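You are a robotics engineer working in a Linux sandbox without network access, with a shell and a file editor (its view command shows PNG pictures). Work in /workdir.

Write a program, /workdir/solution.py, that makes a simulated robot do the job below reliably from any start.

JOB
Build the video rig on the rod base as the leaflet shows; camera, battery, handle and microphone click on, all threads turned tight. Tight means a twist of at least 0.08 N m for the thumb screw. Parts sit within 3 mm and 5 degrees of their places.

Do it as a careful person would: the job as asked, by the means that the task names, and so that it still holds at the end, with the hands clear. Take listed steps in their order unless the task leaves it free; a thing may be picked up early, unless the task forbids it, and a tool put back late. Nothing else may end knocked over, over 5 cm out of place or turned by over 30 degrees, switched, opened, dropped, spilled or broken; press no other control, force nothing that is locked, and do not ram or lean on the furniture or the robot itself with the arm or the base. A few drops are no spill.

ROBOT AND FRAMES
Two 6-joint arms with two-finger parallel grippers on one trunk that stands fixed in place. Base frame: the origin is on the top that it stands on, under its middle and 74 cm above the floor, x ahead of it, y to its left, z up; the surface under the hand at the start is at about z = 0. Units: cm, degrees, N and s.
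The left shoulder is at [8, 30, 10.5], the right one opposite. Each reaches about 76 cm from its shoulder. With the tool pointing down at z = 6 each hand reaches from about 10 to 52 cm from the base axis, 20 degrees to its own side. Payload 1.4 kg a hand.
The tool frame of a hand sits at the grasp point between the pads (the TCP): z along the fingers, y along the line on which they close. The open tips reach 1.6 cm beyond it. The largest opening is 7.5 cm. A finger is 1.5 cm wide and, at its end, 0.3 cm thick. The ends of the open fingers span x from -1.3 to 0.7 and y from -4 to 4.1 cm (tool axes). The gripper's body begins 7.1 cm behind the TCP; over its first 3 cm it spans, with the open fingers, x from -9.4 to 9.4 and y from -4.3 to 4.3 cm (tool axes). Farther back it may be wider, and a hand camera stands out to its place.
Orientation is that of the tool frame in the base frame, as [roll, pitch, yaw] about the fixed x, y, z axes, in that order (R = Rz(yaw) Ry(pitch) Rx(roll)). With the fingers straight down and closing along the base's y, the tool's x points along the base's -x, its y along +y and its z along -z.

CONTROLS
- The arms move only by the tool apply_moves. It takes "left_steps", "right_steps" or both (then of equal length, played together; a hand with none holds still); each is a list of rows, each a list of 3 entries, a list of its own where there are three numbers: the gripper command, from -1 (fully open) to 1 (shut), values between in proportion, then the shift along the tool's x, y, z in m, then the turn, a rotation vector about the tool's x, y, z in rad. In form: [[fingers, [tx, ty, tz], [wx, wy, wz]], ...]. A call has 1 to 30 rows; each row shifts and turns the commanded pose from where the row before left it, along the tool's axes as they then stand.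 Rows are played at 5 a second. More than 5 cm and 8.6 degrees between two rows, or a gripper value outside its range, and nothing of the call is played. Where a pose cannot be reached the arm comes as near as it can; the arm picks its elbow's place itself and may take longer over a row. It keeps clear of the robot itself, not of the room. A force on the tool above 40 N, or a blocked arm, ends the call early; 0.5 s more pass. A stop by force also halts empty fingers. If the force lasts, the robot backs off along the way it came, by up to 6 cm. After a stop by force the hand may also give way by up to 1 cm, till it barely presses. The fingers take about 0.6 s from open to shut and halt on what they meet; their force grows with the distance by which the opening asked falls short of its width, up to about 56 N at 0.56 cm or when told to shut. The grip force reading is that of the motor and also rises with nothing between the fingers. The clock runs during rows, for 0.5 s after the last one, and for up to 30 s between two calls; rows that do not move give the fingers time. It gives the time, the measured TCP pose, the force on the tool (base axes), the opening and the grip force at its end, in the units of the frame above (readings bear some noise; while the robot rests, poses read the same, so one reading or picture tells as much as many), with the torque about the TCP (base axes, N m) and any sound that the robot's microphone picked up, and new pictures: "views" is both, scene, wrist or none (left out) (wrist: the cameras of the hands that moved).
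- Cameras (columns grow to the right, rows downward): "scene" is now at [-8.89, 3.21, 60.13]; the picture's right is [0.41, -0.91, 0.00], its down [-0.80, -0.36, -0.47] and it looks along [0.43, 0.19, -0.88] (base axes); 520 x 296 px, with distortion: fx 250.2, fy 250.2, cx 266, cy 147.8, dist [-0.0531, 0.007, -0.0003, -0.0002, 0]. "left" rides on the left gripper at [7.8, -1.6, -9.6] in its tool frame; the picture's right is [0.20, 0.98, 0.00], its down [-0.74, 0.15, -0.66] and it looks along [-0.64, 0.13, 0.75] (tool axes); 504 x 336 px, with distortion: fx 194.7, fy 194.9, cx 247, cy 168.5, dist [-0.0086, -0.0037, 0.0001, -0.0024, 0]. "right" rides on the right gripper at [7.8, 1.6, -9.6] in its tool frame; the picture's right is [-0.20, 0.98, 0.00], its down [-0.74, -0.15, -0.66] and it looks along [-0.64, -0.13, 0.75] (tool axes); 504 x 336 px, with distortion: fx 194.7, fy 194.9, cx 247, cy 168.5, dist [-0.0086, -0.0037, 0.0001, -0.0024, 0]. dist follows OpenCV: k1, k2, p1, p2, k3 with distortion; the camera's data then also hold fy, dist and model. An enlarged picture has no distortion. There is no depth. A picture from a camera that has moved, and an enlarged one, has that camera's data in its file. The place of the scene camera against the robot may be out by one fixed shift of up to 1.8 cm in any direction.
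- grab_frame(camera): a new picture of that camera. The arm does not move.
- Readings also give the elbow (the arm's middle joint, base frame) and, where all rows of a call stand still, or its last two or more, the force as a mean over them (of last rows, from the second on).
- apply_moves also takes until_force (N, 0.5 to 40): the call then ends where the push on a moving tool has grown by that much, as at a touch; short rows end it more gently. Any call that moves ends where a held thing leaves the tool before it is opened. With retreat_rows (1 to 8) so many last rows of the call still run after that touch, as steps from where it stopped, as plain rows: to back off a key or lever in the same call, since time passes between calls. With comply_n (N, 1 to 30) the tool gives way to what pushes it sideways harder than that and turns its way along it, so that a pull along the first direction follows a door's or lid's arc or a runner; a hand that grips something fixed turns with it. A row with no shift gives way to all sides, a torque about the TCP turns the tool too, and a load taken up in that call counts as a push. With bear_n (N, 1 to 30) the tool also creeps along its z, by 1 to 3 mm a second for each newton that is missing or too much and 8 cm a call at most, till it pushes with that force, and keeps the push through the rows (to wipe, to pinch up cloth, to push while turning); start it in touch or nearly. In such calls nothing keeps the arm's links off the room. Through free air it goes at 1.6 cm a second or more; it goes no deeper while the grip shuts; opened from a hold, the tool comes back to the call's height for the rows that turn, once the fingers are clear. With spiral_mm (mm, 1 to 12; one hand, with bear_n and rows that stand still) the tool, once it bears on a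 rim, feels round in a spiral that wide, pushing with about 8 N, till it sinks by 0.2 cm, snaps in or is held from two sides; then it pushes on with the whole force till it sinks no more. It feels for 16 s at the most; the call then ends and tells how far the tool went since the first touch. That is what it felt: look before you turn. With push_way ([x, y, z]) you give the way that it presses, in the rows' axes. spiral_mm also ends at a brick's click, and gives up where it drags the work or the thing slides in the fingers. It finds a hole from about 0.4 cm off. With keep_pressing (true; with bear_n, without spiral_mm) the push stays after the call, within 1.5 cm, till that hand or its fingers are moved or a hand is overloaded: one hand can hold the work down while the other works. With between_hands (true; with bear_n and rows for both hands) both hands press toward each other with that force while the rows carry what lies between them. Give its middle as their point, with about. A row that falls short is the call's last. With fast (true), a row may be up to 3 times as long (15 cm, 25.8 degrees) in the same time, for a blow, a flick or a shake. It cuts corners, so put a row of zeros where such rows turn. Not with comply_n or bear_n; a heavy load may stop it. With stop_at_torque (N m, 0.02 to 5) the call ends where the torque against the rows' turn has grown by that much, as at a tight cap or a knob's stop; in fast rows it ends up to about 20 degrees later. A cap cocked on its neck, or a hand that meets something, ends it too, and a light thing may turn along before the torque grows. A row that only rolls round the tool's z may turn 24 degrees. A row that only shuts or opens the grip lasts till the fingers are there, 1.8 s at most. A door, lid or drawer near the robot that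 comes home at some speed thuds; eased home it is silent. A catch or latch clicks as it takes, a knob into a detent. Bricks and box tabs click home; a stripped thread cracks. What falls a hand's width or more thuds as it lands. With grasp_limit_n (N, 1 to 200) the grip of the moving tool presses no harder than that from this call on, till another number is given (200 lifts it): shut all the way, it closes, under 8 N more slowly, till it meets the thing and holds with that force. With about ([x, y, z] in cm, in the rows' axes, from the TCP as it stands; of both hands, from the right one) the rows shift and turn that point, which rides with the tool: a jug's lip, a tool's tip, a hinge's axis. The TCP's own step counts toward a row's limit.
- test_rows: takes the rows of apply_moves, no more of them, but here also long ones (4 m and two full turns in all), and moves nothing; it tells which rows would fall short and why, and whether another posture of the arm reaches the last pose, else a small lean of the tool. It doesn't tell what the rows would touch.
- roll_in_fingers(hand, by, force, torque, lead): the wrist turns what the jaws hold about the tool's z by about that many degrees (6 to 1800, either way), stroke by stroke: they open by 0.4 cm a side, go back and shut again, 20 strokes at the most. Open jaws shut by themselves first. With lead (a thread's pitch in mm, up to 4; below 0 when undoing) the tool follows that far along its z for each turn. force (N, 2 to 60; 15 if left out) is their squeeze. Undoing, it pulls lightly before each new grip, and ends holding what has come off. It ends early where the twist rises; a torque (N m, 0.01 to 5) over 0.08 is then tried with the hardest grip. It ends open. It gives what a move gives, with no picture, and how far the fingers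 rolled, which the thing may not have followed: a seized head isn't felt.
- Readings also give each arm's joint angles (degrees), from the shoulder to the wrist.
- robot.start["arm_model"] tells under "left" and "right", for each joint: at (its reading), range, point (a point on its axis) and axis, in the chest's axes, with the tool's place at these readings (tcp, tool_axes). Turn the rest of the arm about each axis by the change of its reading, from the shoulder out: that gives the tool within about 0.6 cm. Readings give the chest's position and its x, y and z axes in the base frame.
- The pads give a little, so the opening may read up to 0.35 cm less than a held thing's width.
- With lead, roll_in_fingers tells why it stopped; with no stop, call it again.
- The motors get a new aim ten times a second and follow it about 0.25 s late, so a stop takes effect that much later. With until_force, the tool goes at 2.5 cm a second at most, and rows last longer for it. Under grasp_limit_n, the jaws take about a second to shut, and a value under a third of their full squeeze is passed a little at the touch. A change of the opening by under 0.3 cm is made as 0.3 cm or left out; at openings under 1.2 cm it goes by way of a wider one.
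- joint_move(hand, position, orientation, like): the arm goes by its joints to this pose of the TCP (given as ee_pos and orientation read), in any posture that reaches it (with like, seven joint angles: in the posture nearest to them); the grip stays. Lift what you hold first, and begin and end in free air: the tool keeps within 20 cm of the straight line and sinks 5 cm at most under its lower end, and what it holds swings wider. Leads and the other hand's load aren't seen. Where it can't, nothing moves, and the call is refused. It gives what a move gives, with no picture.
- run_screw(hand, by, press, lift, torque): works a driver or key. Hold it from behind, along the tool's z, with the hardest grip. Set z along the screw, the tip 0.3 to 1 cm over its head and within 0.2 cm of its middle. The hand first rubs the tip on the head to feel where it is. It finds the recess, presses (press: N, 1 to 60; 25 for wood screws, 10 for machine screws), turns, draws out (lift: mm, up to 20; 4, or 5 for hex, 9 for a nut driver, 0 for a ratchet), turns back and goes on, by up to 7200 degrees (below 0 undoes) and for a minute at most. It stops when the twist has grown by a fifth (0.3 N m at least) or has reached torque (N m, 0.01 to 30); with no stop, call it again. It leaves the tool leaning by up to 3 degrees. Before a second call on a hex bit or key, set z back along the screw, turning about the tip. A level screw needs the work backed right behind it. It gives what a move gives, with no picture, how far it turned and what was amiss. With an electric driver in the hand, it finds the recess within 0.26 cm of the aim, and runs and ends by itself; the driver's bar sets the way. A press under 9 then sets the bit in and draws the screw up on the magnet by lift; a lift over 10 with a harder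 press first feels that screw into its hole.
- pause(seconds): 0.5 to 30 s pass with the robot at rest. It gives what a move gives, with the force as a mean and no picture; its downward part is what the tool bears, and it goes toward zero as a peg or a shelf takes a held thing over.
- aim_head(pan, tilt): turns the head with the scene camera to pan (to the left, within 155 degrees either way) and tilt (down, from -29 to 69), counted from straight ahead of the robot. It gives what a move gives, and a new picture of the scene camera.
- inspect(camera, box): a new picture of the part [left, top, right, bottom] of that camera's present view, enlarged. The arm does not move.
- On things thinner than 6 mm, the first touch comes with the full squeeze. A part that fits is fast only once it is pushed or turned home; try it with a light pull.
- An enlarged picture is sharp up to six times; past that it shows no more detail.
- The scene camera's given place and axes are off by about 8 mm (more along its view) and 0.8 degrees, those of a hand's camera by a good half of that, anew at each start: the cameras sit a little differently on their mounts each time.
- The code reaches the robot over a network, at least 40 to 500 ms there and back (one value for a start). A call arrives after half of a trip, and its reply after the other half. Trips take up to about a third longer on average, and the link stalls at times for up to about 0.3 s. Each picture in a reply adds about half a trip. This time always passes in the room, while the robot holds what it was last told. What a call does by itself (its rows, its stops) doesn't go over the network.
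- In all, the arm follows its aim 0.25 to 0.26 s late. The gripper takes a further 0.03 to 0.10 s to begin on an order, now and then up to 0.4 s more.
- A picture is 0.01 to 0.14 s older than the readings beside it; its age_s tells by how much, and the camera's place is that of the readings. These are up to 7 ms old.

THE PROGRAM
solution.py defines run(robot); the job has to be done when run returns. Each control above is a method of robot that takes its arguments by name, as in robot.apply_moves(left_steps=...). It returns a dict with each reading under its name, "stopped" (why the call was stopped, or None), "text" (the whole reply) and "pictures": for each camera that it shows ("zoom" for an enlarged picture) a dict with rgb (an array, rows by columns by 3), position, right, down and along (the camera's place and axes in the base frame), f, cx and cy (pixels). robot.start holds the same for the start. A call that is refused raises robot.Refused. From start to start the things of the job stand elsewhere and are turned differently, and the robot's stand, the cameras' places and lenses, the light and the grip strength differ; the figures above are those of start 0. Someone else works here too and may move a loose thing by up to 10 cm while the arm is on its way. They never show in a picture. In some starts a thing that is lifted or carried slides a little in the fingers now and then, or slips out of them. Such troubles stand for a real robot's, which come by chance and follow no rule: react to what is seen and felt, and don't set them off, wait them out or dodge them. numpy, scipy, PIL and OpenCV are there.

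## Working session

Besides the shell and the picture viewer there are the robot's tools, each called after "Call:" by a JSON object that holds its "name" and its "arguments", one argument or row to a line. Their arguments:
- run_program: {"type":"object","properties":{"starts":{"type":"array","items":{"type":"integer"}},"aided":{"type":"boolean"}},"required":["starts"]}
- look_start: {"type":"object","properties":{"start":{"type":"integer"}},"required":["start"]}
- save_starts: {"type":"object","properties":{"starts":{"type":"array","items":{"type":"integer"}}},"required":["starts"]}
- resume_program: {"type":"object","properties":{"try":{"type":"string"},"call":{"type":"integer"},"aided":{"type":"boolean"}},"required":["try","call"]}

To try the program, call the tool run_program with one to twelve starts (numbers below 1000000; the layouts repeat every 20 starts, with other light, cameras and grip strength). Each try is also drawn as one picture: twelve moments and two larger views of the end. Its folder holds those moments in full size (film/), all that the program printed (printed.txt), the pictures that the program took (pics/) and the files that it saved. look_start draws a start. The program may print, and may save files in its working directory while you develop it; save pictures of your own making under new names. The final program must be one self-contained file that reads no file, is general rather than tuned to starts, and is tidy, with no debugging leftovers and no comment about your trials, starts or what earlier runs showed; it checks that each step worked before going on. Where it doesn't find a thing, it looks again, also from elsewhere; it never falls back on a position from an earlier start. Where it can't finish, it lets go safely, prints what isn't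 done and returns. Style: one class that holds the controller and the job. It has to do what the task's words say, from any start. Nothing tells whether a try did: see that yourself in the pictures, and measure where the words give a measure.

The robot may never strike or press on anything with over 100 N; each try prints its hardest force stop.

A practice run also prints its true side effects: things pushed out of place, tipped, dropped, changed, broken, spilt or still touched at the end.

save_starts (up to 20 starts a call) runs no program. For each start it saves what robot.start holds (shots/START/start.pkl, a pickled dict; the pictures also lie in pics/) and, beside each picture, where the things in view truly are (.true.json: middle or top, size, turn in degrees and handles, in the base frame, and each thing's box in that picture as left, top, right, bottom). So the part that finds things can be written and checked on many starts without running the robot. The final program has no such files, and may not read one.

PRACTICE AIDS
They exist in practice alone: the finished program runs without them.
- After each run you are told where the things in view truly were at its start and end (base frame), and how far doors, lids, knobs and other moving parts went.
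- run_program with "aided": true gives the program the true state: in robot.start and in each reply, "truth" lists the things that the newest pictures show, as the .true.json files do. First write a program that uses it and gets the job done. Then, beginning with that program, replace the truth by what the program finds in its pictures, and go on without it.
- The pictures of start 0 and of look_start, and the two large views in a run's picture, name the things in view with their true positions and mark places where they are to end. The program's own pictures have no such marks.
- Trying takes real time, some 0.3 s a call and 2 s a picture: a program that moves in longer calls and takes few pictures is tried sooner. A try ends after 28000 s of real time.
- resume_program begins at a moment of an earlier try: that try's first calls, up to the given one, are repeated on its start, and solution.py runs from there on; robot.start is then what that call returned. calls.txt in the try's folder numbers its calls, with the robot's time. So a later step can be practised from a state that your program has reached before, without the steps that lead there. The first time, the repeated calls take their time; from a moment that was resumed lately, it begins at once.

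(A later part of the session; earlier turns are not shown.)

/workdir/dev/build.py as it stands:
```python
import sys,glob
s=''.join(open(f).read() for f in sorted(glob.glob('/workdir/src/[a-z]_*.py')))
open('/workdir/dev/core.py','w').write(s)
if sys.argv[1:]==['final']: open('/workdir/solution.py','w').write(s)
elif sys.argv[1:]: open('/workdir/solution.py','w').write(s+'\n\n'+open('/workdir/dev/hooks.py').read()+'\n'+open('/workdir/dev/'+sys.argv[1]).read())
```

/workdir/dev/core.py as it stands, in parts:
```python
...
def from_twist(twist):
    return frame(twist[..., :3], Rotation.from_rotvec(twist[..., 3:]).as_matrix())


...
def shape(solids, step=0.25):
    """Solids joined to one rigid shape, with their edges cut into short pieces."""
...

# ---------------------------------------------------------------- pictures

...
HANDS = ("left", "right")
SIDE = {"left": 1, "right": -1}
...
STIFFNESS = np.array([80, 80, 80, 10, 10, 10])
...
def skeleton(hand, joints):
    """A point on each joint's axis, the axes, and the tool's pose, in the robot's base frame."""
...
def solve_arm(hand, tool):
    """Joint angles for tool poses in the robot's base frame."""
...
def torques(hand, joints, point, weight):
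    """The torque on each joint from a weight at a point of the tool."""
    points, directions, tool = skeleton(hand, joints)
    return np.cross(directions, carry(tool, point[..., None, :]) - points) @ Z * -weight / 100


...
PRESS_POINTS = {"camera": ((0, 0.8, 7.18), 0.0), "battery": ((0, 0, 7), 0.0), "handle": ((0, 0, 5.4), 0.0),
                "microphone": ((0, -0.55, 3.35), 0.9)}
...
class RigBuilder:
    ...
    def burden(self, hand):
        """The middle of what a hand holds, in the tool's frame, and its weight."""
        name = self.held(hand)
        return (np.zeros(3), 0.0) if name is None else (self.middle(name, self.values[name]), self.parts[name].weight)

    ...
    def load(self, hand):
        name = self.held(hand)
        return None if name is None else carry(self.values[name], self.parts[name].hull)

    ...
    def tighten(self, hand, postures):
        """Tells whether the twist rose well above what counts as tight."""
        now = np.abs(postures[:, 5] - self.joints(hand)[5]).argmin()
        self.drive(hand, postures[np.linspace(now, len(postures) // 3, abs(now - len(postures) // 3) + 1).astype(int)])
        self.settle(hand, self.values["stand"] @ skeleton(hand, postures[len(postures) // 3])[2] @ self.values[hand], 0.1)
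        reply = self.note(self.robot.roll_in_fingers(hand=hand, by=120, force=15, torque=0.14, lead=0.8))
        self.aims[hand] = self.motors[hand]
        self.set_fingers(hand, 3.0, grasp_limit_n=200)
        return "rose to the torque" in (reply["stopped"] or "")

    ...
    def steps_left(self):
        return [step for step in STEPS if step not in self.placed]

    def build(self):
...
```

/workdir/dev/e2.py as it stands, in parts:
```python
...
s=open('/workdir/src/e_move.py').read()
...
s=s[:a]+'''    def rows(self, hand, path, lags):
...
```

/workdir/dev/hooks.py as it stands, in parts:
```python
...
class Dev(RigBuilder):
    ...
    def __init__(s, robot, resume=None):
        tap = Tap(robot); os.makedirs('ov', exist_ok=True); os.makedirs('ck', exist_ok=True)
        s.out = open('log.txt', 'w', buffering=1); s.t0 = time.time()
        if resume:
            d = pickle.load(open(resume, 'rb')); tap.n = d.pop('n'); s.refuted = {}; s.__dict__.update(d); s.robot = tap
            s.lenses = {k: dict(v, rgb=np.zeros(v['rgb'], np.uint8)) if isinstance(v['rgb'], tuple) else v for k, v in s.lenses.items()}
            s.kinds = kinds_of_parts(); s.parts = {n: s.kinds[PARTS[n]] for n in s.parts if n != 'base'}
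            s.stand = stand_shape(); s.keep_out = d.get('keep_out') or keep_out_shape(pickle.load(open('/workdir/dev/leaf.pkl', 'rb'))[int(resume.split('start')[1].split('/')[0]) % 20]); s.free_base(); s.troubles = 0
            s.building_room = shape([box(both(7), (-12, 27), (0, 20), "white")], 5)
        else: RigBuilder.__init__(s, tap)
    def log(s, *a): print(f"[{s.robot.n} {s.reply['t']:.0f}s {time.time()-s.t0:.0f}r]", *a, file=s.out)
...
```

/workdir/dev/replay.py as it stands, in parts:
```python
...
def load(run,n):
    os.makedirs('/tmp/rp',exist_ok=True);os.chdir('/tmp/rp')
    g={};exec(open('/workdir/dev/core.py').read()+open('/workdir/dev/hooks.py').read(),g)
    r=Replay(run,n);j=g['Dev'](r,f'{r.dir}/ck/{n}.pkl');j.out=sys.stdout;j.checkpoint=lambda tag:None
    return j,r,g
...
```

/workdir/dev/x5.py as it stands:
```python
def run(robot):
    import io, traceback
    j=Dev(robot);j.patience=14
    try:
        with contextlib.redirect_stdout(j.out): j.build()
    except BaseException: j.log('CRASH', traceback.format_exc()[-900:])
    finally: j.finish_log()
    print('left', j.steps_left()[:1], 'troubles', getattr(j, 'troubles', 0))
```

```bash
cd /workdir/dev; python3 build.py x5.py; cat ../src/b_arm.py | sed -n 1,75p; ls ../runs/047_start4/ck | sort -n | tail -3; grep CHECKPOINT ../runs/047_start4/log.txt; python3 - <<'EOF'
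import pickle
c=pickle.load(open('/workdir/runs/047_start4/calls.pkl','rb'))
for n,name,k,r in c[:400]:
    if name in('inspect','grab_frame'): print(name,k,list(r)); break
print(list(c[0][3]))
EOF
```

```text
# ---------------------------------------------------------------- the robot's build

HANDS = ("left", "right")
SIDE = {"left": 1, "right": -1}
UPPER_ARM, FOREARM, WRIST_LINK, FOREARM_BEND = 26.4, 25.23, 7.4, np.radians(13.77)
FOREARM_ARCH = np.array([[0], [1.3], [1.2], [0.95], [0.7], [0.47], [0.24]])
WRIST_TO_TCP = np.array([4.4, 0, 16.6])
LOWER = np.radians([-143, -83, 24, -83, -83, -113])
UPPER = np.radians([143, 113, 168, 83, 83, 113])
FRICTION_LAG = np.radians([0.28, 0.25, 0.25, 0.22, 0.2, 0.15])
BACKLASH = np.radians([0.13, 0, 0, 0, 0, 0])
SAG_PER_NEWTON_METRE = np.radians([0, 0.06, 0.06, 0.4, 0.45, 0])
STIFFNESS = np.array([80, 80, 80, 10, 10, 10])
LINK_WEIGHTS = np.array([12.8, 9.8, 4.4, 3.9, 5.4])
GIVE = spread(0.06, 0.12)
WIDEST, EMPTY, MOST_DROOP = 7.5, 0.04, 3.55
FINGERTIP = np.array([0.17, 0, 1.6])

# Sections of a finger: z, then x of its back and front, then y of its inner and outer face.
FINGER = np.array([(1.6, -0.24, 0.59, 0, 0.21), (0.3, -1.46, 0.77, -0.03, 0.38), (-1.2, -2.72, 0.76, 0.04, 0.63),
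                   (-4, -5, 0.81, 0.16, 1.74), (-5.5, -10, 0.8, 0.3, 2.4)])


def other_hand(hand):
    return HANDS[hand == "left"]


def parked(hand):
    return np.radians([120 * SIDE[hand], 25, 65, 55, 0, 0])


def raised(joints):
    """The same swing and roll with the hand held high."""
    return joints * [1, 0, 0, 0, 0, 1] + np.radians([0, 10, 70, 65, 0, 0])


def skeleton(hand, joints):
    """A point on each joint's axis, the axes, and the tool's pose, in the robot's base frame."""
    swing, shoulder, elbow, pitch, yaw, roll = np.moveaxis(joints, -1, 0)
    plane = turn(2, swing)
    points = [np.broadcast_to([6, 30 * SIDE[hand], 10.5], plane.shape[:-1])]
    points.append(points[0] + 2 * plane[..., 0])
    for length, slope in ((UPPER_ARM, shoulder), (FOREARM, shoulder + elbow - FOREARM_BEND),
                          (WRIST_LINK, shoulder + elbow + pitch)):
        link = plane @ turn(1, slope)
        points.append(points[-1] + length * link[..., 2])
    axes = link @ turn(0, yaw) @ turn(2, roll)
    directions = [plane[..., 2]] + 3 * [plane[..., 1]] + [link[..., 0], axes[..., 2]]
    return np.stack(points + points[-1:], -2), np.stack(directions, -2), frame(points[-1] + axes @ WRIST_TO_TCP, axes)


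def solve_arm(hand, tool):
    """Joint angles for tool poses in the robot's base frame."""
    axes = tool[..., :3, :3]
    wrist = tool[..., :3, 3] - axes @ WRIST_TO_TCP - [6, 30 * SIDE[hand], 10.5]
    swing = np.arctan2(wrist[..., 1], wrist[..., 0])
    rest = turn(2, -swing) @ axes
    slope = (np.arctan2(rest[..., 0, 2], rest[..., 2, 2]) + 0.5) % (2 * np.pi) - 0.5
    out = np.hypot(wrist[..., 0], wrist[..., 1]) - 2 - WRIST_LINK * np.sin(slope)
    up = wrist[..., 2] - WRIST_LINK * np.cos(slope)
    bend = np.arccos(np.clip((out ** 2 + up ** 2 - UPPER_ARM ** 2 - FOREARM ** 2) / (2 * UPPER_ARM * FOREARM), -1, 1))
    shoulder = np.arctan2(out, up) - np.arctan2(FOREARM * np.sin(bend), UPPER_ARM + FOREARM * np.cos(bend))
    elbow = bend + FOREARM_BEND
    return np.stack([swing, shoulder, elbow, slope - shoulder - elbow, -np.arcsin(np.clip(rest[..., 1, 2], -1, 1)),
                     np.arctan2(rest[..., 1, 0], rest[..., 1, 1])], -1)


def leeway(joints):
    """Degrees left to the nearest joint limit, or till the wrist comes too near the axis of the swing."""
    slopes = np.cumsum(joints[..., 1:4], -1) - [0, FOREARM_BEND, 0]
    out = np.sin(slopes) @ [UPPER_ARM, FOREARM, WRIST_LINK]
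    return np.minimum(np.degrees(np.minimum(joints - LOWER, UPPER - joints).min(-1)), 2 * (out - 9))

1092.pkl
1093.pkl
1094.pkl
[53 200s 573r] CHECKPOINT STEP far rod
[124 351s 924r] CHECKPOINT STEP near rod
[167 453s 1117r] CHECKPOINT STEP far thumb screw
[299 816s 1598r] CHECKPOINT STEP near thumb screw
[479 1288s 2097r] CHECKPOINT STEP lens support
[530 1380s 2202r] CHECKPOINT STEP camera
[540 1425s 2236r] CHECKPOINT trouble
[550 1455s 2255r] CHECKPOINT STEP camera
[668 1709s 2505r] CHECKPOINT STEP hood
[739 1861s 2657r] CHECKPOINT STEP green filter
[781 1945s 2761r] CHECKPOINT STEP orange filter
[825 2030s 2888r] CHECKPOINT STEP battery
[881 2143s 3029r] CHECKPOINT STEP handle
[954 2281s 3229r] CHECKPOINT STEP microphone
[1094 2573s 3571r] CHECKPOINT end
inspect {'camera': 'scene', 'box': [177, 73, 437, 221]} ['stopped', 'text', '1.92 times; it has an f, cx and cy of its own', 'truth']
['stopped', 'text', 't', 'left_ee_pos', 'left_orientation', 'left_contact_force', 'left_wrist_torque', 'left_grip_width', 'left_grip_force', 'left_joint angles', 'left_elbow', 'right_ee_pos', 'right_orientation', 'right_contact_force', 'right_wrist_torque', 'right_grip_width', 'right_grip_force', 'right_joint angles', 'right_elbow', "left joints allow a turn about the tool's z of", 'chest position', 'chest axes', 'head pan, tilt', 'truth']
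```

```bash
cd /workdir/dev; cat > blind.py <<'EOF'
# a stand-in robot with ideal motions and grey pictures, to walk the code's paths for exceptions
import sys,os,pickle,traceback,io
src=open('/workdir/dev/core.py').read()+'\n'+open('/workdir/dev/hooks.py').read()
exec(compile(src,'sol','exec'))
class Blind:
    class Refused(Exception): pass
    def __init__(s,run,n):
        s.start=pickle.load(open('/workdir/shots/4/start.pkl','rb'))
        c=pickle.load(open(f'/workdir/runs/{run}/calls.pkl','rb'))
        s.r=dict([r for k,_,_,r in c if k<=n and 'left_ee_pos' in r][-1]);s.r.pop('truth',None);s.r.pop('heard',None);s.j=None;s.w=None
    def pic(s,camera):
        p=dict(s.start['pictures'][camera]);p['rgb']=np.full(np.shape(p['rgb']),120,np.uint8);return p
    def grab_frame(s,camera): return dict(stopped=None,text='',pictures={camera:s.pic(camera)})
    def inspect(s,camera,box): return dict(stopped=None,text='',pictures={'zoom':s.pic(camera)})
    def roll_in_fingers(s,**k): return dict(s.r,stopped='rose to the torque')
    def apply_moves(s,left_steps=None,right_steps=None,**k):
        j=s.j;s.r=dict(s.r,stopped=None,text='',t=s.r['t']+1)
        for h,rows in zip(HANDS,(left_steps,right_steps)):
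            if not rows: continue
            T=skeleton(h,j.aims[h])[2]
            for g,t,w in rows: T=T@from_twist(np.r_[100*np.array(t),w])
            q=solve_arm(h,T);q=q+torques(h,q,*j.burden(h))/STIFFNESS;T=skeleton(h,q)[2]
            a=q.copy();a[[0,4,5]]*=-SIDE[h];a[4]+=np.pi/2
            s.r[h+'_joint angles']=np.degrees(np.insert(a,2,0)).tolist();s.r[h+'_ee_pos']=T[:3,3].tolist();s.r[h+'_orientation']=Rotation.from_matrix(T[:3,:3]).as_euler('xyz',degrees=True).tolist()
            s.r[h+'_grip_width']=(1-g)/2*7.5 if g<1 else (j.doing[1].width-.1 if j.doing[1] else 0)
        return s.r
run,n,mode=sys.argv[1],int(sys.argv[2]),sys.argv[3]
os.makedirs('/tmp/blind'+mode,exist_ok=True);os.chdir('/tmp/blind'+mode)
r=Blind(run,n)
class J(Dev):
    def prepare(s): pass
    def checkpoint(s,tag): s.log('CK',tag) if tag else None
    def report(s,*a,**k): pass
    if mode!='blind':
        def follow(s,views,name,slips,least=.6): return mode=='see' or s.rng.uniform()>.12
        def match(s,view,name,*a): return True
        def observe(s,*a): return None
        def push(s,*a): s.snaps=list(PRESS_POINTS).index(s.doing[0])+1
j=J(r,f'/workdir/runs/{run}/ck/{n}.pkl');r.j=j
for m in j.entered.values(): m.to.aside=np.zeros(3)
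with contextlib.redirect_stdout(j.out): j.build()
print(mode,'left',j.steps_left(),getattr(j,'troubles',0))
EOF
(timeout 500 python3 blind.py 047_start4 739 see 2>&1 | tail -12 > /tmp/a.txt &); timeout 500 python3 blind.py 047_start4 781 blind 2>&1 | tail -12; sleep 20; cat /tmp/a.txt; grep -h "TROUBLE\|DONE\|VERIFY" /tmp/blindsee/log.txt /tmp/blindblind/log.txt | cut -c1-200
```

```text
sol:363: RuntimeWarning: overflow encountered in square
sol:484: RuntimeWarning: overflow encountered in square
see left [] 0
[853 1940s 8r] DONE green filter green filter error 0.75 []
[967 2019s 11r] DONE orange filter orange filter error 0.75 []
[974 2023s 11r] VERIFY hood True [-0.04 13.64  1.76 -0.02  0.   -0.  ] error 0.25 []
[978 2024s 11r] VERIFY green filter True [-0.04 14.56  4.29 -0.02  0.   -0.  ] error 0.75 []
[982 2025s 11r] VERIFY orange filter True [-0.04 16.36  4.25 -0.02  0.   -0.  ] error 0.75 []
[1034 2056s 15r] DONE battery battery error 1.10 []
[1102 2095s 19r] DONE handle handle error 1.02 []
[1172 2136s 24r] DONE microphone microphone error 1.00 []
[1179 2140s 24r] VERIFY hood True [-0.04 13.64  1.76 -0.02  0.   -0.  ] error 0.25 []
[1183 2141s 24r] VERIFY green filter True [-0.04 14.56  4.29 -0.02  0.   -0.  ] error 0.75 []
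[1187 2142s 25r] VERIFY orange filter True [-0.04 16.36  4.25 -0.02  0.   -0.  ] error 0.75 []
[849 1983s 168r] TROUBLE the orange filter was not found ['fit', 'fit', 'fetch']
[892 2010s 326r] TROUBLE the orange filter was not found ['fit', 'fit', 'fetch']
[933 2037s 490r] TROUBLE the orange filter was not found ['fit', 'fit', 'fetch']
```

Call:
{"name": "run_program", "arguments": {
  "starts": [1,7,10,12,3,13,14,15,16,17,18,19],
  "aided": true
}}

```text
start 1: the program ran to its end; ended at 2364 s after 1020 calls; force stops 0; side effects: none; picture: runs/049_start1/film.png
truly, at the start (base frame, cm): rig rod middle [28.8, 34.5, 1.5], turned 21.0 degrees; rig rod middle [48.0, 36.4, 1.5], turned -78.0 degrees; lens support middle [24.9, 24.2, 2.8], turned 157.0 degrees; matte box hood middle [29.3, 51.0, 6.1], turned 143.0 degrees; orange filter slide middle [43.0, 27.8, 5.8], turned -90.0 degrees; green filter slide middle [43.0, 22.2, 5.8], turned -90.0 degrees; thumb screw middle [50.2, -0.8, 1.8], turned -68.0 degrees; thumb screw middle [50.4, 21.0, 1.8], turned -175.0 degrees; box camera middle [22.2, -15.5, 3.6], turned 165.0 degrees; block battery middle [47.5, -20.7, 2.8], turned -71.0 degrees; top handle middle [37.0, -13.0, 3.8], turned -90.0 degrees; rig microphone middle [41.7, 2.2, 2.0], turned 0.0 degrees; white lead middle [42.0, -33.0, 0.3]; green lead middle [42.0, -36.5, 0.3]; yellow lead middle [42.0, -40.0, 0.3]; video rig work board middle [35.5, 13.5, 1.5], turned -90.0 degrees
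truly, at the end (base frame, cm): rig rod middle [27.0, 17.5, 2.9], turned 90.0 degrees; lens support middle [30.0, 18.4, 3.6], turned 90.0 degrees; matte box hood middle [30.1, 23.9, 6.8], turned -90.0 degrees; orange filter slide middle [30.2, 23.4, 9.3], turned -90.0 degrees; green filter slide middle [30.2, 21.6, 9.3], turned -90.0 degrees; thumb screw middle [27.0, 14.4, 5.2], turned -143.0 degrees; box camera middle [30.0, 11.7, 8.1], turned -90.0 degrees; block battery middle [30.0, 0.9, 8.0], turned -90.0 degrees; top handle middle [30.0, 7.8, 14.4], turned -90.0 degrees; rig microphone middle [30.0, 7.2, 19.1], turned -90.0 degrees
left [] troubles 0

start 7: the program ran to its end; ended at 3397 s after 1313 calls; force stops 0; side effects: none; picture: runs/049_start7/film.png
truly, at the start (base frame, cm): rig rod middle [23.1, 26.0, 1.5], turned 24.0 degrees; rig rod middle [46.3, 15.4, 1.5], turned -62.0 degrees; lens support middle [28.1, 4.6, 2.8], turned -113.0 degrees; matte box hood middle [22.1, 12.5, 6.1], turned 101.0 degrees; orange filter slide middle [43.0, 2.8, 5.8], turned -90.0 degrees; green filter slide middle [43.0, -2.8, 5.8], turned -90.0 degrees; thumb screw middle [55.5, -1.6, 0.9], turned -178.0 degrees; thumb screw middle [50.1, -14.5, 1.8], turned -100.0 degrees; box camera middle [17.9, -43.2, 3.1], turned 144.0 degrees; block battery middle [44.8, -53.2, 2.8], turned -91.0 degrees; top handle middle [41.0, -41.9, 2.1], turned 38.0 degrees; rig microphone middle [45.3, -32.1, 2.3], turned -23.0 degrees; blue lead middle [42.0, 36.0, 0.3]; red lead middle [42.0, 40.0, 0.3]; rod base middle [30.0, -18.0, 2.8], turned -90.0 degrees; blue plug middle [25.0, 36.0, 0.6], turned -90.0 degrees
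truly, at the end (base frame, cm): rig rod middle [27.0, -7.5, 2.9], turned -90.0 degrees; lens support middle [30.0, -6.7, 3.6], turned -90.0 degrees; matte box hood middle [30.0, -1.1, 6.8], turned -90.0 degrees; orange filter slide middle [30.1, -1.6, 9.3], turned -90.0 degrees; green filter slide middle [30.0, -3.3, 9.3], turned -90.0 degrees; thumb screw middle [27.0, -10.6, 5.2], turned 159.0 degrees; box camera middle [30.0, -13.3, 8.1], turned -90.0 degrees; block battery middle [30.0, -24.1, 8.0], turned -90.0 degrees; top handle middle [30.0, -17.2, 14.4], turned 90.0 degrees; rig microphone middle [30.0, -16.6, 19.7], turned -89.0 degrees
left ['microphone'] troubles 9

start 10: the program ran to its end; ended at 2878 s after 1047 calls; force stops 0; side effects: none; picture: runs/049_start10/film.png
truly, at the start (base frame, cm): rig rod middle [33.6, 20.0, 2.3], turned -90.0 degrees; rig rod middle [46.3, 22.7, 1.5], turned -174.0 degrees; lens support middle [24.0, 27.9, 2.8], turned -103.0 degrees; matte box hood middle [22.9, 17.8, 6.1], turned 82.0 degrees; orange filter slide middle [43.0, 2.8, 5.8], turned -90.0 degrees; green filter slide middle [43.0, -2.8, 5.8], turned -90.0 degrees; thumb screw middle [49.4, 0.9, 1.8], turned -162.0 degrees; thumb screw middle [49.7, -14.5, 1.8], turned -163.0 degrees; box camera middle [20.8, -40.5, 3.6], turned 42.0 degrees; block battery middle [44.2, -41.5, 2.8], turned -178.0 degrees; top handle middle [42.7, -51.4, 2.1], turned -138.0 degrees; rig microphone middle [50.7, -33.0, 1.7], turned -87.0 degrees; blue lead middle [42.0, 36.0, 0.3]; red lead middle [42.0, 40.0, 0.3]; rod base middle [30.0, -18.0, 2.8], turned -90.0 degrees; blue plug middle [25.0, 36.0, 0.6], turned -90.0 degrees
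truly, at the end (base frame, cm): rig rod middle [33.1, -7.5, 3.0], turned -91.0 degrees; rig rod middle [27.1, -7.5, 3.0], turned 89.0 degrees; lens support middle [30.1, -6.5, 3.6], turned 90.0 degrees; matte box hood middle [24.5, 29.7, 3.9], turned 110.0 degrees; orange filter slide middle [43.0, 2.8, 5.8], turned -90.0 degrees; green filter slide middle [43.0, -2.8, 5.8], turned -90.0 degrees; thumb screw middle [27.0, -10.6, 5.2], turned 137.0 degrees; box camera middle [30.0, -13.3, 8.1], turned -90.0 degrees; block battery middle [44.2, -41.5, 2.8], turned 154.0 degrees; top handle middle [42.7, -51.4, 2.1], turned -138.0 degrees; rig microphone middle [50.6, -33.0, 1.7], turned -88.0 degrees
left ['hood'] troubles 11

start 12: the program ran to its end; ended at 2406 s after 1029 calls; force stops 0; side effects: none; picture: runs/049_start12/film.png
truly, at the start (base frame, cm): rig rod middle [21.5, 34.7, 1.5], turned -161.0 degrees; rig rod middle [41.1, 36.9, 1.5], turned 96.0 degrees; lens support middle [20.9, 48.3, 2.8], turned 108.0 degrees; matte box hood middle [24.6, 20.9, 6.1], turned -10.0 degrees; orange filter slide middle [43.0, 22.8, 5.8], turned -90.0 degrees; green filter slide middle [43.0, 17.2, 5.8], turned -90.0 degrees; thumb screw middle [39.5, -8.4, 1.8], turned -128.0 degrees; thumb screw middle [42.3, -1.0, 1.8], turned -88.0 degrees; box camera middle [17.6, -25.1, 3.3], turned 76.0 degrees; block battery middle [52.1, -18.5, 2.6], turned 0.0 degrees; top handle middle [36.4, -21.2, 2.1], turned 136.0 degrees; rig microphone middle [48.0, -5.6, 2.3], turned -105.0 degrees; white lead middle [42.0, -38.0, 0.3]; green lead middle [42.0, -41.5, 0.3]; yellow lead middle [42.0, -45.0, 0.3]; white plug middle [25.0, -38.0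, 0.6], turned -90.0 degrees
truly, at the end (base frame, cm): rig rod middle [27.0, 12.5, 2.9], turned -90.0 degrees; lens support middle [30.0, 13.5, 3.6], turned 90.0 degrees; matte box hood middle [30.0, 18.9, 6.8], turned -90.0 degrees; orange filter slide middle [30.0, 18.4, 9.3], turned -90.0 degrees; green filter slide middle [30.1, 16.5, 9.3], turned -90.0 degrees; thumb screw middle [27.0, 9.4, 5.2], turned 137.0 degrees; thumb screw middle [33.0, 9.4, 5.2], turned -86.0 degrees; box camera middle [30.0, 6.7, 8.1], turned -90.0 degrees; block battery middle [30.0, -4.1, 8.0], turned -90.0 degrees; top handle middle [30.0, 2.8, 14.4], turned 90.0 degrees; rig microphone middle [30.0, 2.2, 19.1], turned -90.0 degrees
left [] troubles 0

start 3: the program ran to its end; ended at 2639 s after 982 calls; force stops 0; side effects: none; picture: runs/049_start3/film.png
truly, at the start (base frame, cm): rig rod middle [21.8, 20.7, 1.5], turned 101.0 degrees; rig rod middle [47.3, 27.5, 1.5], turned 5.0 degrees; lens support middle [31.9, 8.6, 2.8], turned 10.0 degrees; matte box hood middle [23.4, 38.4, 6.1], turned -102.0 degrees; orange filter slide middle [43.0, 12.8, 5.8], turned -90.0 degrees; green filter slide middle [43.0, 7.2, 5.8], turned -90.0 degrees; thumb screw middle [46.4, 19.4, 1.8], turned -55.0 degrees; thumb screw middle [51.1, -5.5, 1.3], turned -3.0 degrees; box camera middle [21.6, -31.7, 3.6], turned 103.0 degrees; block battery middle [43.8, -32.0, 2.8], turned -136.0 degrees; top handle middle [45.5, -40.9, 2.1], turned -160.0 degrees; rig microphone middle [41.9, -18.4, 2.2], turned 28.0 degrees; blue lead middle [42.0, 46.0, 0.3]; white lead middle [42.0, -48.0, 0.3]; red lead middle [42.0, 50.0, 0.3]; green lead middle [42.0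, -51.5, 0.3]
truly, at the end (base frame, cm): rig rod middle [33.0, 2.5, 2.9], turned 89.0 degrees; rig rod middle [27.0, 2.5, 2.9], turned -90.0 degrees; lens support middle [30.0, 3.4, 3.6], turned 90.0 degrees; matte box hood middle [30.1, 8.9, 6.8], turned -90.0 degrees; orange filter slide middle [30.1, 8.5, 9.3], turned -90.0 degrees; green filter slide middle [30.2, 6.7, 9.3], turned -90.0 degrees; thumb screw middle [27.0, -0.6, 5.2], turned 32.0 degrees; box camera middle [30.0, -3.3, 8.1], turned -90.0 degrees; block battery middle [30.0, -14.1, 8.0], turned -90.0 degrees; top handle middle [30.0, -7.2, 14.4], turned -90.0 degrees; rig microphone middle [30.0, -7.8, 19.1], turned -89.0 degrees
left [] troubles 0

start 13: the program ran to its end; ended at 2327 s after 1030 calls; force stops 1, the hardest at 46 N; side effects: none; picture: runs/049_start13/film.png
truly, at the start (base frame, cm): rig rod middle [33.6, 40.0, 2.3], turned -90.0 degrees; rig rod middle [44.3, 46.9, 1.5], turned 180.0 degrees; lens support middle [28.5, 21.7, 2.8], turned -125.0 degrees; matte box hood middle [22.0, 43.1, 6.1], turned -104.0 degrees; orange filter slide middle [43.0, 22.8, 5.8], turned -90.0 degrees; green filter slide middle [43.0, 17.2, 5.8], turned -90.0 degrees; thumb screw middle [44.0, 0.8, 1.7], turned -87.0 degrees; thumb screw middle [36.0, 23.3, 1.8], turned 151.0 degrees; box camera middle [22.9, -20.6, 3.6], turned 175.0 degrees; block battery middle [45.1, -24.7, 2.8], turned -167.0 degrees; top handle middle [36.3, -33.9, 1.9], turned -12.0 degrees; rig microphone middle [45.5, -12.6, 2.3], turned -29.0 degrees; white lead middle [42.0, -38.0, 0.3]; green lead middle [42.0, -41.5, 0.3]; yellow lead middle [42.0, -45.0, 0.3]; white plug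 middle [25.0, -38.0, 0.6], turned -90.0 degrees
truly, at the end (base frame, cm): rig rod middle [27.0, 12.5, 2.9], turned 90.0 degrees; lens support middle [30.0, 13.3, 3.6], turned -90.0 degrees; matte box hood middle [30.0, 18.9, 6.8], turned -90.0 degrees; orange filter slide middle [30.0, 18.4, 9.3], turned -90.0 degrees; green filter slide middle [30.0, 16.6, 9.3], turned -90.0 degrees; thumb screw middle [27.0, 9.4, 5.2], turned 38.0 degrees; box camera middle [30.0, 6.7, 8.1], turned -90.0 degrees; block battery middle [30.0, -4.1, 8.0], turned -90.0 degrees; top handle middle [36.3, -34.0, 1.8], turned -10.0 degrees; rig microphone middle [45.5, -12.6, 2.3], turned -28.0 degrees
left ['handle'] troubles 11

start 14: the program ran to its end; ended at 3723 s after 1445 calls; force stops 0; side effects: none; picture: runs/049_start14/film.png
truly, at the start (base frame, cm): rig rod middle [23.5, -7.9, 1.5], turned 1.0 degrees; rig rod middle [44.3, 11.5, 1.5], turned -105.0 degrees; lens support middle [22.8, 11.5, 2.8], turned 38.0 degrees; matte box hood middle [33.7, 18.8, 6.1], turned 94.0 degrees; orange filter slide middle [43.0, -7.2, 5.8], turned -90.0 degrees; green filter slide middle [43.0, -12.8, 5.8], turned -90.0 degrees; thumb screw middle [50.1, -20.3, 1.8], turned 150.0 degrees; box camera middle [17.4, -52.9, 3.3], turned -9.0 degrees; block battery middle [45.1, -49.9, 2.8], turned -160.0 degrees; top handle middle [42.1, -56.7, 2.1], turned -179.0 degrees; rig microphone middle [43.6, -32.7, 2.0], turned -1.0 degrees; red lead middle [42.0, 30.0, 0.3]; blue lead middle [42.0, 26.0, 0.3]; rod base middle [30.0, -28.0, 2.8], turned -90.0 degrees; video rig work board middle [35.5, -21.5, 1.5], turned -90.0 degrees; red plug middle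 [25.0, 30.0, 0.6], turned -90.0 degrees
truly, at the end (base frame, cm): rig rod middle [27.1, -17.5, 2.9], turned 89.0 degrees; lens support middle [30.1, -16.6, 3.6], turned -91.0 degrees; matte box hood middle [30.2, -11.1, 6.8], turned -90.0 degrees; orange filter slide middle [30.2, -11.5, 9.3], turned -90.0 degrees; green filter slide middle [30.3, -13.3, 9.3], turned -90.0 degrees; thumb screw middle [27.1, -20.6, 5.2], turned 108.0 degrees; box camera middle [30.1, -23.3, 8.1], turned -90.0 degrees; block battery middle [30.0, -34.1, 8.0], turned 90.0 degrees; top handle middle [30.0, -27.2, 14.4], turned 89.0 degrees; rig microphone middle [30.0, -27.8, 19.2], turned -91.0 degrees; yellow plug middle [23.9, -75.1, 0.7], turned -90.0 degrees; green plug middle [24.7, -71.4, 0.6], turned -90.0 degrees; white plug middle [25.0, -68.0, 0.6], turned -90.0 degrees
truly, parts that move: door lever turns from 0 (shut) to 40 (open) degrees: -0 at the start, -0 to -0 on the way, -0 at the end
left ['microphone'] troubles 13

start 15: the program ran to its end; ended at 2550 s after 1069 calls; force stops 0; side effects: none; picture: runs/049_start15/film.png
truly, at the start (base frame, cm): rig rod middle [25.8, 12.2, 1.5], turned 157.0 degrees; rig rod middle [43.8, 34.3, 1.5], turned -14.0 degrees; lens support middle [27.5, 30.4, 2.8], turned -85.0 degrees; matte box hood middle [31.7, 44.0, 6.1], turned -72.0 degrees; orange filter slide middle [43.0, 17.8, 5.8], turned -90.0 degrees; green filter slide middle [43.0, 12.2, 5.8], turned -90.0 degrees; thumb screw middle [42.0, 22.2, 1.8], turned 157.0 degrees; thumb screw middle [46.2, -4.5, 1.8], turned -163.0 degrees; box camera middle [24.6, -31.6, 3.6], turned -128.0 degrees; block battery middle [46.4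, -32.9, 2.8], turned -168.0 degrees; top handle middle [40.1, -23.8, 2.1], turned -13.0 degrees; rig microphone middle [50.0, -10.3, 2.0], turned 90.0 degrees; white lead middle [42.0, -43.0, 0.3]; green lead middle [42.0, -46.5, 0.3]; yellow lead middle [42.0, -50.0, 0.3]; blue lead middle [42.0, 51.0, 0.3]
truly, at the end (base frame, cm): rig rod middle [27.0, 7.5, 2.9], turned 89.0 degrees; rig rod middle [33.0, 7.5, 2.9], turned -91.0 degrees; lens support middle [30.0, 8.4, 3.6], turned -90.0 degrees; matte box hood middle [30.1, 13.9, 6.8], turned -90.0 degrees; orange filter slide middle [30.2, 13.4, 9.3], turned -90.0 degrees; green filter slide middle [30.1, 11.7, 9.3], turned -90.0 degrees; thumb screw middle [27.0, 4.4, 5.2], turned 124.0 degrees; box camera middle [30.0, 1.7, 8.1], turned -90.0 degrees; block battery middle [30.0, -9.1, 8.0], turned -90.0 degrees; top handle middle [30.0, -2.2, 14.4], turned 90.0 degrees; rig microphone middle [30.0, -2.8, 19.1], turned -88.0 degrees
left [] troubles 1

start 16: the program ran to its end; ended at 2806 s after 1138 calls; force stops 0; side effects: none; picture: runs/049_start16/film.png
truly, at the start (base frame, cm): rig rod middle [27.3, 27.1, 1.5], turned -146.0 degrees; rig rod middle [42.6, 34.9, 1.6], turned 38.0 degrees; matte box hood middle [24.0, 53.5, 6.1], turned -133.0 degrees; orange filter slide middle [43.0, 27.8, 5.8], turned -90.0 degrees; green filter slide middle [43.0, 22.2, 5.8], turned -90.0 degrees; thumb screw middle [46.3, 4.3, 1.8], turned -163.0 degrees; thumb screw middle [50.1, 15.5, 1.8], turned -164.0 degrees; box camera middle [26.9, -22.2, 3.6], turned -120.0 degrees; block battery middle [37.4, -26.3, 2.8], turned -100.0 degrees; top handle middle [44.7, -18.0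, 2.1], turned 96.0 degrees; rig microphone middle [43.0, -5.7, 2.3], turned -77.0 degrees; white lead middle [42.0, -33.0, 0.3]; green lead middle [42.0, -36.5, 0.3]; yellow lead middle [42.0, -40.0, 0.3]; video rig work board middle [35.5, 13.5, 1.5], turned -90.0 degrees; white plug middle [25.0, -33.0, 0.6], turned -90.0 degrees
truly, at the end (base frame, cm): rig rod middle [27.0, 17.6, 2.9], turned -90.0 degrees; lens support middle [30.0, 18.4, 3.6], turned -90.0 degrees; matte box hood middle [30.1, 24.0, 6.8], turned -90.0 degrees; orange filter slide middle [30.2, 23.5, 9.3], turned -90.0 degrees; green filter slide middle [30.2, 21.7, 9.3], turned -90.0 degrees; thumb screw middle [27.0, 14.4, 5.2], turned -139.0 degrees; box camera middle [30.0, 11.7, 8.1], turned -90.0 degrees; block battery middle [30.0, 0.9, 8.0], turned -90.0 degrees; top handle middle [30.0, 7.8, 14.4], turned 90.0 degrees; rig microphone middle [30.0, 7.2, 19.1], turned -90.0 degrees
left [] troubles 3

start 17: the program ran to its end; ended at 2681 s after 1178 calls; force stops 1, the hardest at 54 N; side effects: none; picture: runs/049_start17/film.png
truly, at the start (base frame, cm): rig rod middle [28.6, 24.8, 1.6], turned -35.0 degrees; rig rod middle [44.7, 26.9, 1.5], turned -72.0 degrees; lens support middle [29.2, 18.1, 2.8], turned 154.0 degrees; matte box hood middle [25.5, 38.4, 6.1], turned -90.0 degrees; orange filter slide middle [43.0, 17.8, 5.8], turned -90.0 degrees; green filter slide middle [43.0, 12.2, 5.8], turned -90.0 degrees; thumb screw middle [47.9, -14.3, 2.0], turned -19.0 degrees; thumb screw middle [45.7, 7.0, 1.8], turned 120.0 degrees; box camera middle [21.7, -28.7, 3.6], turned -146.0 degrees; block battery middle [47.6, -33.5, 2.8],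 turned -107.0 degrees; top handle middle [51.1, -22.9, 2.0], turned -90.0 degrees; rig microphone middle [48.6, -2.4, 2.0], turned 85.0 degrees; white lead middle [42.0, -43.0, 0.3]; green lead middle [42.0, -46.5, 0.3]; yellow lead middle [42.0, -50.0, 0.3]; blue lead middle [42.0, 51.0, 0.3]
truly, at the end (base frame, cm): rig rod middle [33.0, 7.6, 2.9], turned -90.0 degrees; rig rod middle [27.0, 7.5, 2.9], turned 90.0 degrees; lens support middle [30.0, 8.4, 3.6], turned -90.0 degrees; matte box hood middle [30.1, 14.0, 6.8], turned -90.0 degrees; orange filter slide middle [30.1, 13.4, 9.3], turned -90.0 degrees; green filter slide middle [30.1, 11.7, 9.3], turned -90.0 degrees; thumb screw middle [27.0, 4.4, 5.2], turned 14.0 degrees; box camera middle [30.0, 1.7, 8.1], turned -90.0 degrees; block battery middle [30.0, -9.1, 8.0], turned -90.0 degrees; top handle middle [30.0, -2.2, 14.4], turned 90.0 degrees; rig microphone middle [30.0, -2.7, 19.1], turned -90.0 degrees
left [] troubles 3

start 18: the program ran to its end; ended at 1253 s after 534 calls; force stops 0; side effects: none; picture: runs/049_start18/film.png
truly, at the start (base frame, cm): rig rod middle [27.2, 28.0, 1.5], turned -135.0 degrees; rig rod middle [40.3, 11.9, 1.5], turned 50.0 degrees; lens support middle [29.4, 1.0, 2.8], turned 140.0 degrees; matte box hood middle [21.0, 13.5, 6.1], turned -166.0 degrees; orange filter slide middle [43.0, 2.8, 5.8], turned -90.0 degrees; green filter slide middle [43.0, -2.8, 5.8], turned -90.0 degrees; thumb screw middle [40.1, -10.7, 1.8], turned -62.0 degrees; thumb screw middle [49.8, -10.2, 1.8], turned -109.0 degrees; box camera middle [22.5, -45.3, 3.6], turned -58.0 degrees; block battery middle [38.7, -49.0, 2.8], turned 176.0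 degrees; top handle middle [45.1, -41.3, 2.1], turned -169.0 degrees; rig microphone middle [49.3, -31.7, 2.0], turned 2.0 degrees; blue lead middle [42.0, 36.0, 0.3]; red lead middle [42.0, 40.0, 0.3]; rod base middle [30.0, -18.0, 2.8], turned -90.0 degrees; blue plug middle [25.0, 36.0, 0.6], turned -90.0 degrees
truly, at the end (base frame, cm): rig rod middle [46.3, 19.6, 1.6], turned 127.0 degrees; rig rod middle [33.0, -7.5, 3.0], turned -90.0 degrees; lens support middle [31.1, -37.4, 2.8], turned 90.0 degrees; matte box hood middle [14.7, 18.2, 5.3], turned 180.0 degrees; orange filter slide middle [43.0, 2.8, 5.8], turned -90.0 degrees; green filter slide middle [43.0, -2.8, 5.8], turned -90.0 degrees; thumb screw middle [40.1, -10.7, 1.8], turned -62.0 degrees; thumb screw middle [49.8, -10.2, 1.8], turned -109.0 degrees; box camera middle [22.5, -45.3, 3.6], turned -57.0 degrees; block battery middle [38.7, -49.0, 2.8], turned -179.0 degrees; top handle middle [45.1, -41.3, 2.1], turned -169.0 degrees; rig microphone middle [49.3, -31.8, 2.0], turned 2.0 degrees
left ['near rod'] troubles 9

start 19: the program ran to its end; ended at 2327 s after 999 calls; force stops 0; side effects: none; picture: runs/049_start19/film.png
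truly, at the start (base frame, cm): rig rod middle [28.4, 41.3, 1.5], turned -90.0 degrees; rig rod middle [46.4, 44.6, 1.5], turned -29.0 degrees; lens support middle [25.1, 21.3, 2.8], turned 79.0 degrees; matte box hood middle [19.5, 41.9, 6.1], turned -36.0 degrees; orange filter slide middle [43.0, 22.8, 5.8], turned -90.0 degrees; green filter slide middle [43.0, 17.2, 5.8], turned -90.0 degrees; thumb screw middle [49.9, 8.5, 1.8], turned -86.0 degrees; thumb screw middle [39.5, 12.2, 1.8], turned -128.0 degrees; box camera middle [22.0, -21.7, 3.6], turned 114.0 degrees; block battery middle [37.0, -29.0, 4.6], turned -90.0 degrees; top handle middle [46.6, -29.0, 2.1], turned 66.0 degrees; rig microphone middle [41.0, -11.7, 2.0], turned -129.0 degrees; white lead middle [42.0, -38.0, 0.3]; green lead middle [42.0, -41.5, 0.3]; yellow lead middle [42.0, -45.0, 0.3]; white plug middle [25.0, -38.0, 0.6], turned -90.0 degrees
truly, at the end (base frame, cm): rig rod middle [27.0, 12.5, 2.9], turned -91.0 degrees; lens support middle [30.0, 13.4, 3.6], turned 90.0 degrees; matte box hood middle [30.2, 18.9, 6.8], turned -90.0 degrees; orange filter slide middle [30.2, 18.5, 9.3], turned -90.0 degrees; green filter slide middle [30.2, 16.6, 9.3], turned -90.0 degrees; thumb screw middle [27.0, 9.4, 5.2], turned -134.0 degrees; box camera middle [30.0, 6.7, 8.1], turned -90.0 degrees; block battery middle [30.0, -4.1, 8.0], turned -90.0 degrees; top handle middle [30.0, 2.8, 14.4], turned 89.0 degrees; rig microphone middle [30.0, 2.2, 19.1], turned -88.0 degrees
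left [] troubles 0
```

```bash
cd /workdir/dev; cat sm.sh dt.sh; for s in 7 10 13 14 15 16 17 18; do echo "== $s"; grep -h "TROUBLE\|CRASH" ../runs/049_start$s/log.txt | cut -c1-190; done; python3 fin.py 049
```

```text
#!/bin/bash
# usage: sm.sh RUN_startS [from] [to] : short story of a run
awk -v n=${2:-0} -v m=${3:-99999} '{split($1,a,"[");if(a[2]+0>=n&&a[2]+0<=m)print}' /workdir/runs/$1/log.txt | grep -E "TROUBLE|FORGET|DONE|PICK|PUT|identify.*True" | sed -E "s/ +/ /g; s/ [0-9]+s [0-9]+r\]/]/; s/'(fit|wrapped|fetch|bring)', //g; s/ grasp \[.*//; s/(PUT.*) \[.*/\1/; s/thumb screw/scr/g; s/(identify [a-z 12]+) \[.*True/\1/; s/the commanded pose is now the measured one//" | cut -c1-150
#!/bin/bash
# usage: dt.sh RUN_startS from to [width]: details
awk -v n=$2 -v m=$3 '{split($1,a,"[");if(a[2]+0>=n&&a[2]+0<=m)print}' /workdir/runs/$1/log.txt | grep -v -E "see [a-z]+:(bench|base) (share|FAILED)|route |CHECKPOINT" | sed -E 's/ +/ /g; s/ [0-9]+s [0-9]+r\]/]/; s/surprise/sur/; s/ off [0-9.]+px//; s/thumb screw/scr/g; s/\[ /[/g; s/ \]/]/g' | cut -c1-${4:-170}
== 7
[1073 2768s 3403r] TROUBLE no way to press on the microphone ['fit', 'fit', 'click_on', 'click', 'pressing_pose']
[1099 2847s 3454r] TROUBLE a move was stopped: stopped in row 6 (left hand): the arm was blocked (hand on something outside); the commanded pose is now the measured one ['fit', 'fit', 'click
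[1110 2877s 3475r] TROUBLE the microphone did not click on ['fit', 'fit', 'click_on']
[1173 3018s 3597r] TROUBLE a move was stopped: stopped in row 6 (left hand): the arm was blocked (hand on something outside); the commanded pose is now the measured one ['fit', 'fit', 'click
[1185 3050s 3622r] TROUBLE the microphone did not click on ['fit', 'fit', 'click_on']
[1245 3191s 3738r] TROUBLE a move was stopped: stopped in row 6 (left hand): the arm was blocked (hand on something outside); the commanded pose is now the measured one ['fit', 'fit', 'click
[1274 3275s 3802r] TROUBLE a move was stopped: stopped in row 6 (left hand): the arm was blocked (hand on something outside); the commanded pose is now the measured one ['fit', 'fit', 'click
[1300 3352s 3857r] TROUBLE a move was stopped: stopped in row 6 (left hand): the arm was blocked (hand on something outside); the commanded pose is now the measured one ['fit', 'fit', 'click
[1311 3383s 3880r] TROUBLE the microphone did not click on ['fit', 'fit', 'click_on']
== 10
[660 1839s 2502r] TROUBLE a move was stopped: stopped in row 18 (right hand): the held thing left the tool; the commanded pose is now the measured one ['fit', 'fit', 'fetch', 'bring', 'put',
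[702 1988s 2674r] TROUBLE the hood is not where it was ['fit', 'fit', 'fetch', 'bring', 'pick', 'pick', 'seize']
[730 2067s 2761r] TROUBLE the hood is not where it was ['fit', 'fit', 'fetch', 'bring', 'pick', 'pick', 'seize']
[758 2144s 2846r] TROUBLE the hood is not where it was ['fit', 'fit', 'fetch', 'bring', 'pick', 'pick', 'seize']
[792 2241s 2979r] TROUBLE the hood is not where it was ['fit', 'fit', 'fetch', 'bring', 'pick', 'pick', 'seize']
[826 2341s 3089r] TROUBLE the hood is not where it was ['fit', 'fit', 'fetch', 'bring', 'pick', 'pick', 'seize']
[858 2430s 3179r] TROUBLE the hood is not where it was ['fit', 'fit', 'fetch', 'bring', 'pick', 'pick', 'seize']
[927 2603s 3380r] TROUBLE the fingers did not close on the hood ['fit', 'fit', 'fetch', 'bring', 'hand_over', 'pick', 'pick', 'seize']
[936 2622s 3408r] TROUBLE IN RECOVER row 1 steps farther than a row can; nothing moved
[956 2674s 3466r] TROUBLE the fingers did not close on the hood ['stand_down', 'set_aside', 'bring', 'hand_over', 'pick', 'pick', 'seize']
[983 2737s 3544r] TROUBLE the fingers did not close on the hood ['stand_down', 'set_aside', 'bring', 'hand_over', 'pick', 'pick', 'seize']
[1008 2798s 3613r] TROUBLE IN RECOVER the fingers did not close on the hood
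[1033 2842s 3666r] TROUBLE the hood did not stay where it was put ['stand_down', 'set_aside', 'bring', 'put', 'put', 'leave', 'leave']
== 13
[364 817s 1094r] TROUBLE the thumb screw 1 has turned in the fingers ['fit', 'fit', 'fetch', 'bring', 'put', 'put', 'present', 'line_up', 'tool_at']
[613 1503s 2170r] TROUBLE a move was stopped: stopped in row 6 (right hand): the force on the tool passed its limit at 46 N (the readings are from after the stop); the commanded pose is now 
[932 2130s 2933r] TROUBLE no way to bring the handle to its place ['fit', 'fit', 'fetch']
[944 2153s 2953r] TROUBLE no way to bring the handle to its place ['fit', 'fit', 'fetch']
[956 2177s 2973r] TROUBLE no way to bring the handle to its place ['fit', 'fit', 'fetch']
[968 2200s 2992r] TROUBLE no way to bring the handle to its place ['fit', 'fit', 'fetch']
[980 2223s 3009r] TROUBLE no way to bring the handle to its place ['fit', 'fit', 'fetch']
[992 2246s 3027r] TROUBLE no way to bring the handle to its place ['fit', 'fit', 'fetch']
[1004 2270s 3044r] TROUBLE no way to bring the handle to its place ['fit', 'fit', 'fetch']
[1016 2293s 3060r] TROUBLE no way to bring the handle to its place ['fit', 'fit', 'fetch']
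[1028 2316s 3078r] TROUBLE no way to bring the handle to its place ['fit', 'fit', 'fetch']
== 14
[983 2632s 3388r] TROUBLE the battery is not where it was ['fit', 'fit', 'fetch', 'bring', 'pick', 'pick', 'seize']
[1011 2697s 3437r] TROUBLE a move was stopped: stopped in row 9 (left hand): the held thing left the tool; the commanded pose is now the measured one ['fit', 'fit', 'fetch', 'bring', 'pick',
[1036 2767s 3507r] TROUBLE a move was stopped: stopped in row 9 (left hand): the held thing left the tool; the commanded pose is now the measured one ['fit', 'fit', 'fetch', 'bring', 'put', 
[1149 3024s 3735r] TROUBLE a move was stopped: stopped in row 7 (right hand): the held thing left the tool; the commanded pose is now the measured one ['fit', 'fit', 'fetch', 'bring', 'put',
[1306 3356s 4028r] TROUBLE no way to press on the microphone ['fit', 'fit', 'click_on', 'click', 'pressing_pose']
[1318 3392s 4049r] TROUBLE no way to press on the microphone ['fit', 'fit', 'click_on', 'click', 'pressing_pose']
[1330 3427s 4068r] TROUBLE no way to press on the microphone ['fit', 'fit', 'click_on', 'click', 'pressing_pose']
[1342 3463s 4089r] TROUBLE no way to press on the microphone ['fit', 'fit', 'click_on', 'click', 'pressing_pose']
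[1354 3499s 4111r] TROUBLE the microphone did not click on ['fit', 'fit', 'click_on']
[1406 3607s 4200r] TROUBLE no way to press on the microphone ['fit', 'fit', 'click_on', 'click', 'pressing_pose']
[1417 3636s 4218r] TROUBLE no way to press on the microphone ['fit', 'fit', 'click_on', 'click', 'pressing_pose']
[1429 3670s 4240r] TROUBLE no way to press on the microphone ['fit', 'fit', 'click_on', 'click', 'pressing_pose']
[1442 3706s 4260r] TROUBLE no way to press on the microphone ['fit', 'fit', 'click_on', 'click', 'pressing_pose']
== 15
[225 571s 829r] TROUBLE a move was stopped: stopped in row 10 (right hand): the held thing left the tool; the commanded pose is now the measured one ['fit', 'fit', 'fetch', 'bring', 'pick', 
== 16
[945 2328s 3091r] TROUBLE a move was stopped: stopped in row 6 (right hand): the arm was blocked (hand on something outside); the commanded pose is now the measured one ['fit', 'fit', 'click
[995 2453s 3190r] TROUBLE a move was stopped: stopped in row 6 (right hand): the arm was blocked (hand on something outside); the commanded pose is now the measured one ['fit', 'fit', 'click
[1045 2578s 3291r] TROUBLE a move was stopped: stopped in row 6 (right hand): the arm was blocked (hand on something outside); the commanded pose is now the measured one ['fit', 'fit', 'clic
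== 17
[878 2046s 2741r] TROUBLE a move was stopped: stopped in row 10 (right hand): the held thing left the tool; the commanded pose is now the measured one ['fit', 'fit', 'fetch', 'bring', 'pick'
[1042 2411s 3084r] TROUBLE a move was stopped: stopped in row 4 (left hand): the force on the tool passed its limit at 54 N (the readings are from after the stop); the commanded pose is now 
[1052 2440s 3105r] TROUBLE the microphone did not click on ['fit', 'fit', 'click_on']
== 18
[260 633s 942r] TROUBLE the rod 1 did not go in ['fit', 'fit', 'fetch', 'bring', 'put', 'put', 'enter']
[332 770s 1118r] TROUBLE the rod 1 is not where it was ['fit', 'fit', 'fetch', 'bring', 'pick', 'pick', 'seize']
[348 812s 1165r] TROUBLE out of the left arm's reach ['fit', 'fit', 'fetch', 'bring', 'pick', 'pick', 'seize', 'slide', 'line']
[423 937s 1335r] TROUBLE no way to bring the near rod to its place ['fit', 'fit', 'fetch']
[445 1001s 1403r] TROUBLE no way to bring the near rod to its place ['fit', 'fit', 'fetch']
[466 1062s 1463r] TROUBLE no way to bring the near rod to its place ['fit', 'fit', 'fetch']
[488 1122s 1521r] TROUBLE no way to bring the near rod to its place ['fit', 'fit', 'fetch']
[510 1181s 1571r] TROUBLE no way to bring the near rod to its place ['fit', 'fit', 'fetch']
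[532 1241s 1620r] TROUBLE no way to bring the near rod to its place ['fit', 'fit', 'fetch']
t1 base[30.0, 7.0] -90.0 | filsli [0.2 0.  0. ] | filsli [0.2 0.  0. ]
12 base[30.0, 2.0] -90.0
14 base[30.0, -28.0] -90.0 | boxhoo [0.2 0.  0. ] | filsli [0.2 0.1 0. ] | filsli [0.3 0.1 0. ]
15 base[30.0, -3.0] -90.0 | filsli [0.2 0.  0. ]
16 base[30.0, 7.0] -90.0 | filsli [0.2 0.1 0. ] | filsli [0.2 0.1 0. ]
17 base[30.0, -3.0] -90.0
19 base[30.0, 2.0] -90.0 | boxhoo [0.2 0.  0. ] | filsli [0.2 0.1 0. ] | filsli [0.2 0.  0. ]
t3 base[30.0, -8.0] -90.0 | filsli [0.2 0.1 0. ]
t7 base[30.0, -18.0] -90.0 | rigmic [0.  1.2 0.6]
rig rod [ 0.02  0.02 -0.1 ] [0.04 0.04 0.  ]
lens support [ 0.01 -0.    0.  ] [0.03 0.05 0.  ]
matte box hood [0.1  0.02 0.  ] [0.07 0.04 0.  ]
orange filter slide [0.14 0.04 0.  ] [0.07 0.05 0.  ]
green filter slide [0.16 0.06 0.  ] [0.08 0.07 0.  ]
thumb screw [ 0.01 -0.01  0.  ] [0.03 0.02 0.  ]
box camera [ 0.01 -0.    0.  ] [0.03 0.   0.  ]
block battery [ 0. -0.  0.] [0. 0. 0.]
top handle [ 0. -0.  0.] [0. 0. 0.]
rig microphone [0.   0.14 0.08] [0.   0.37 0.19]
```

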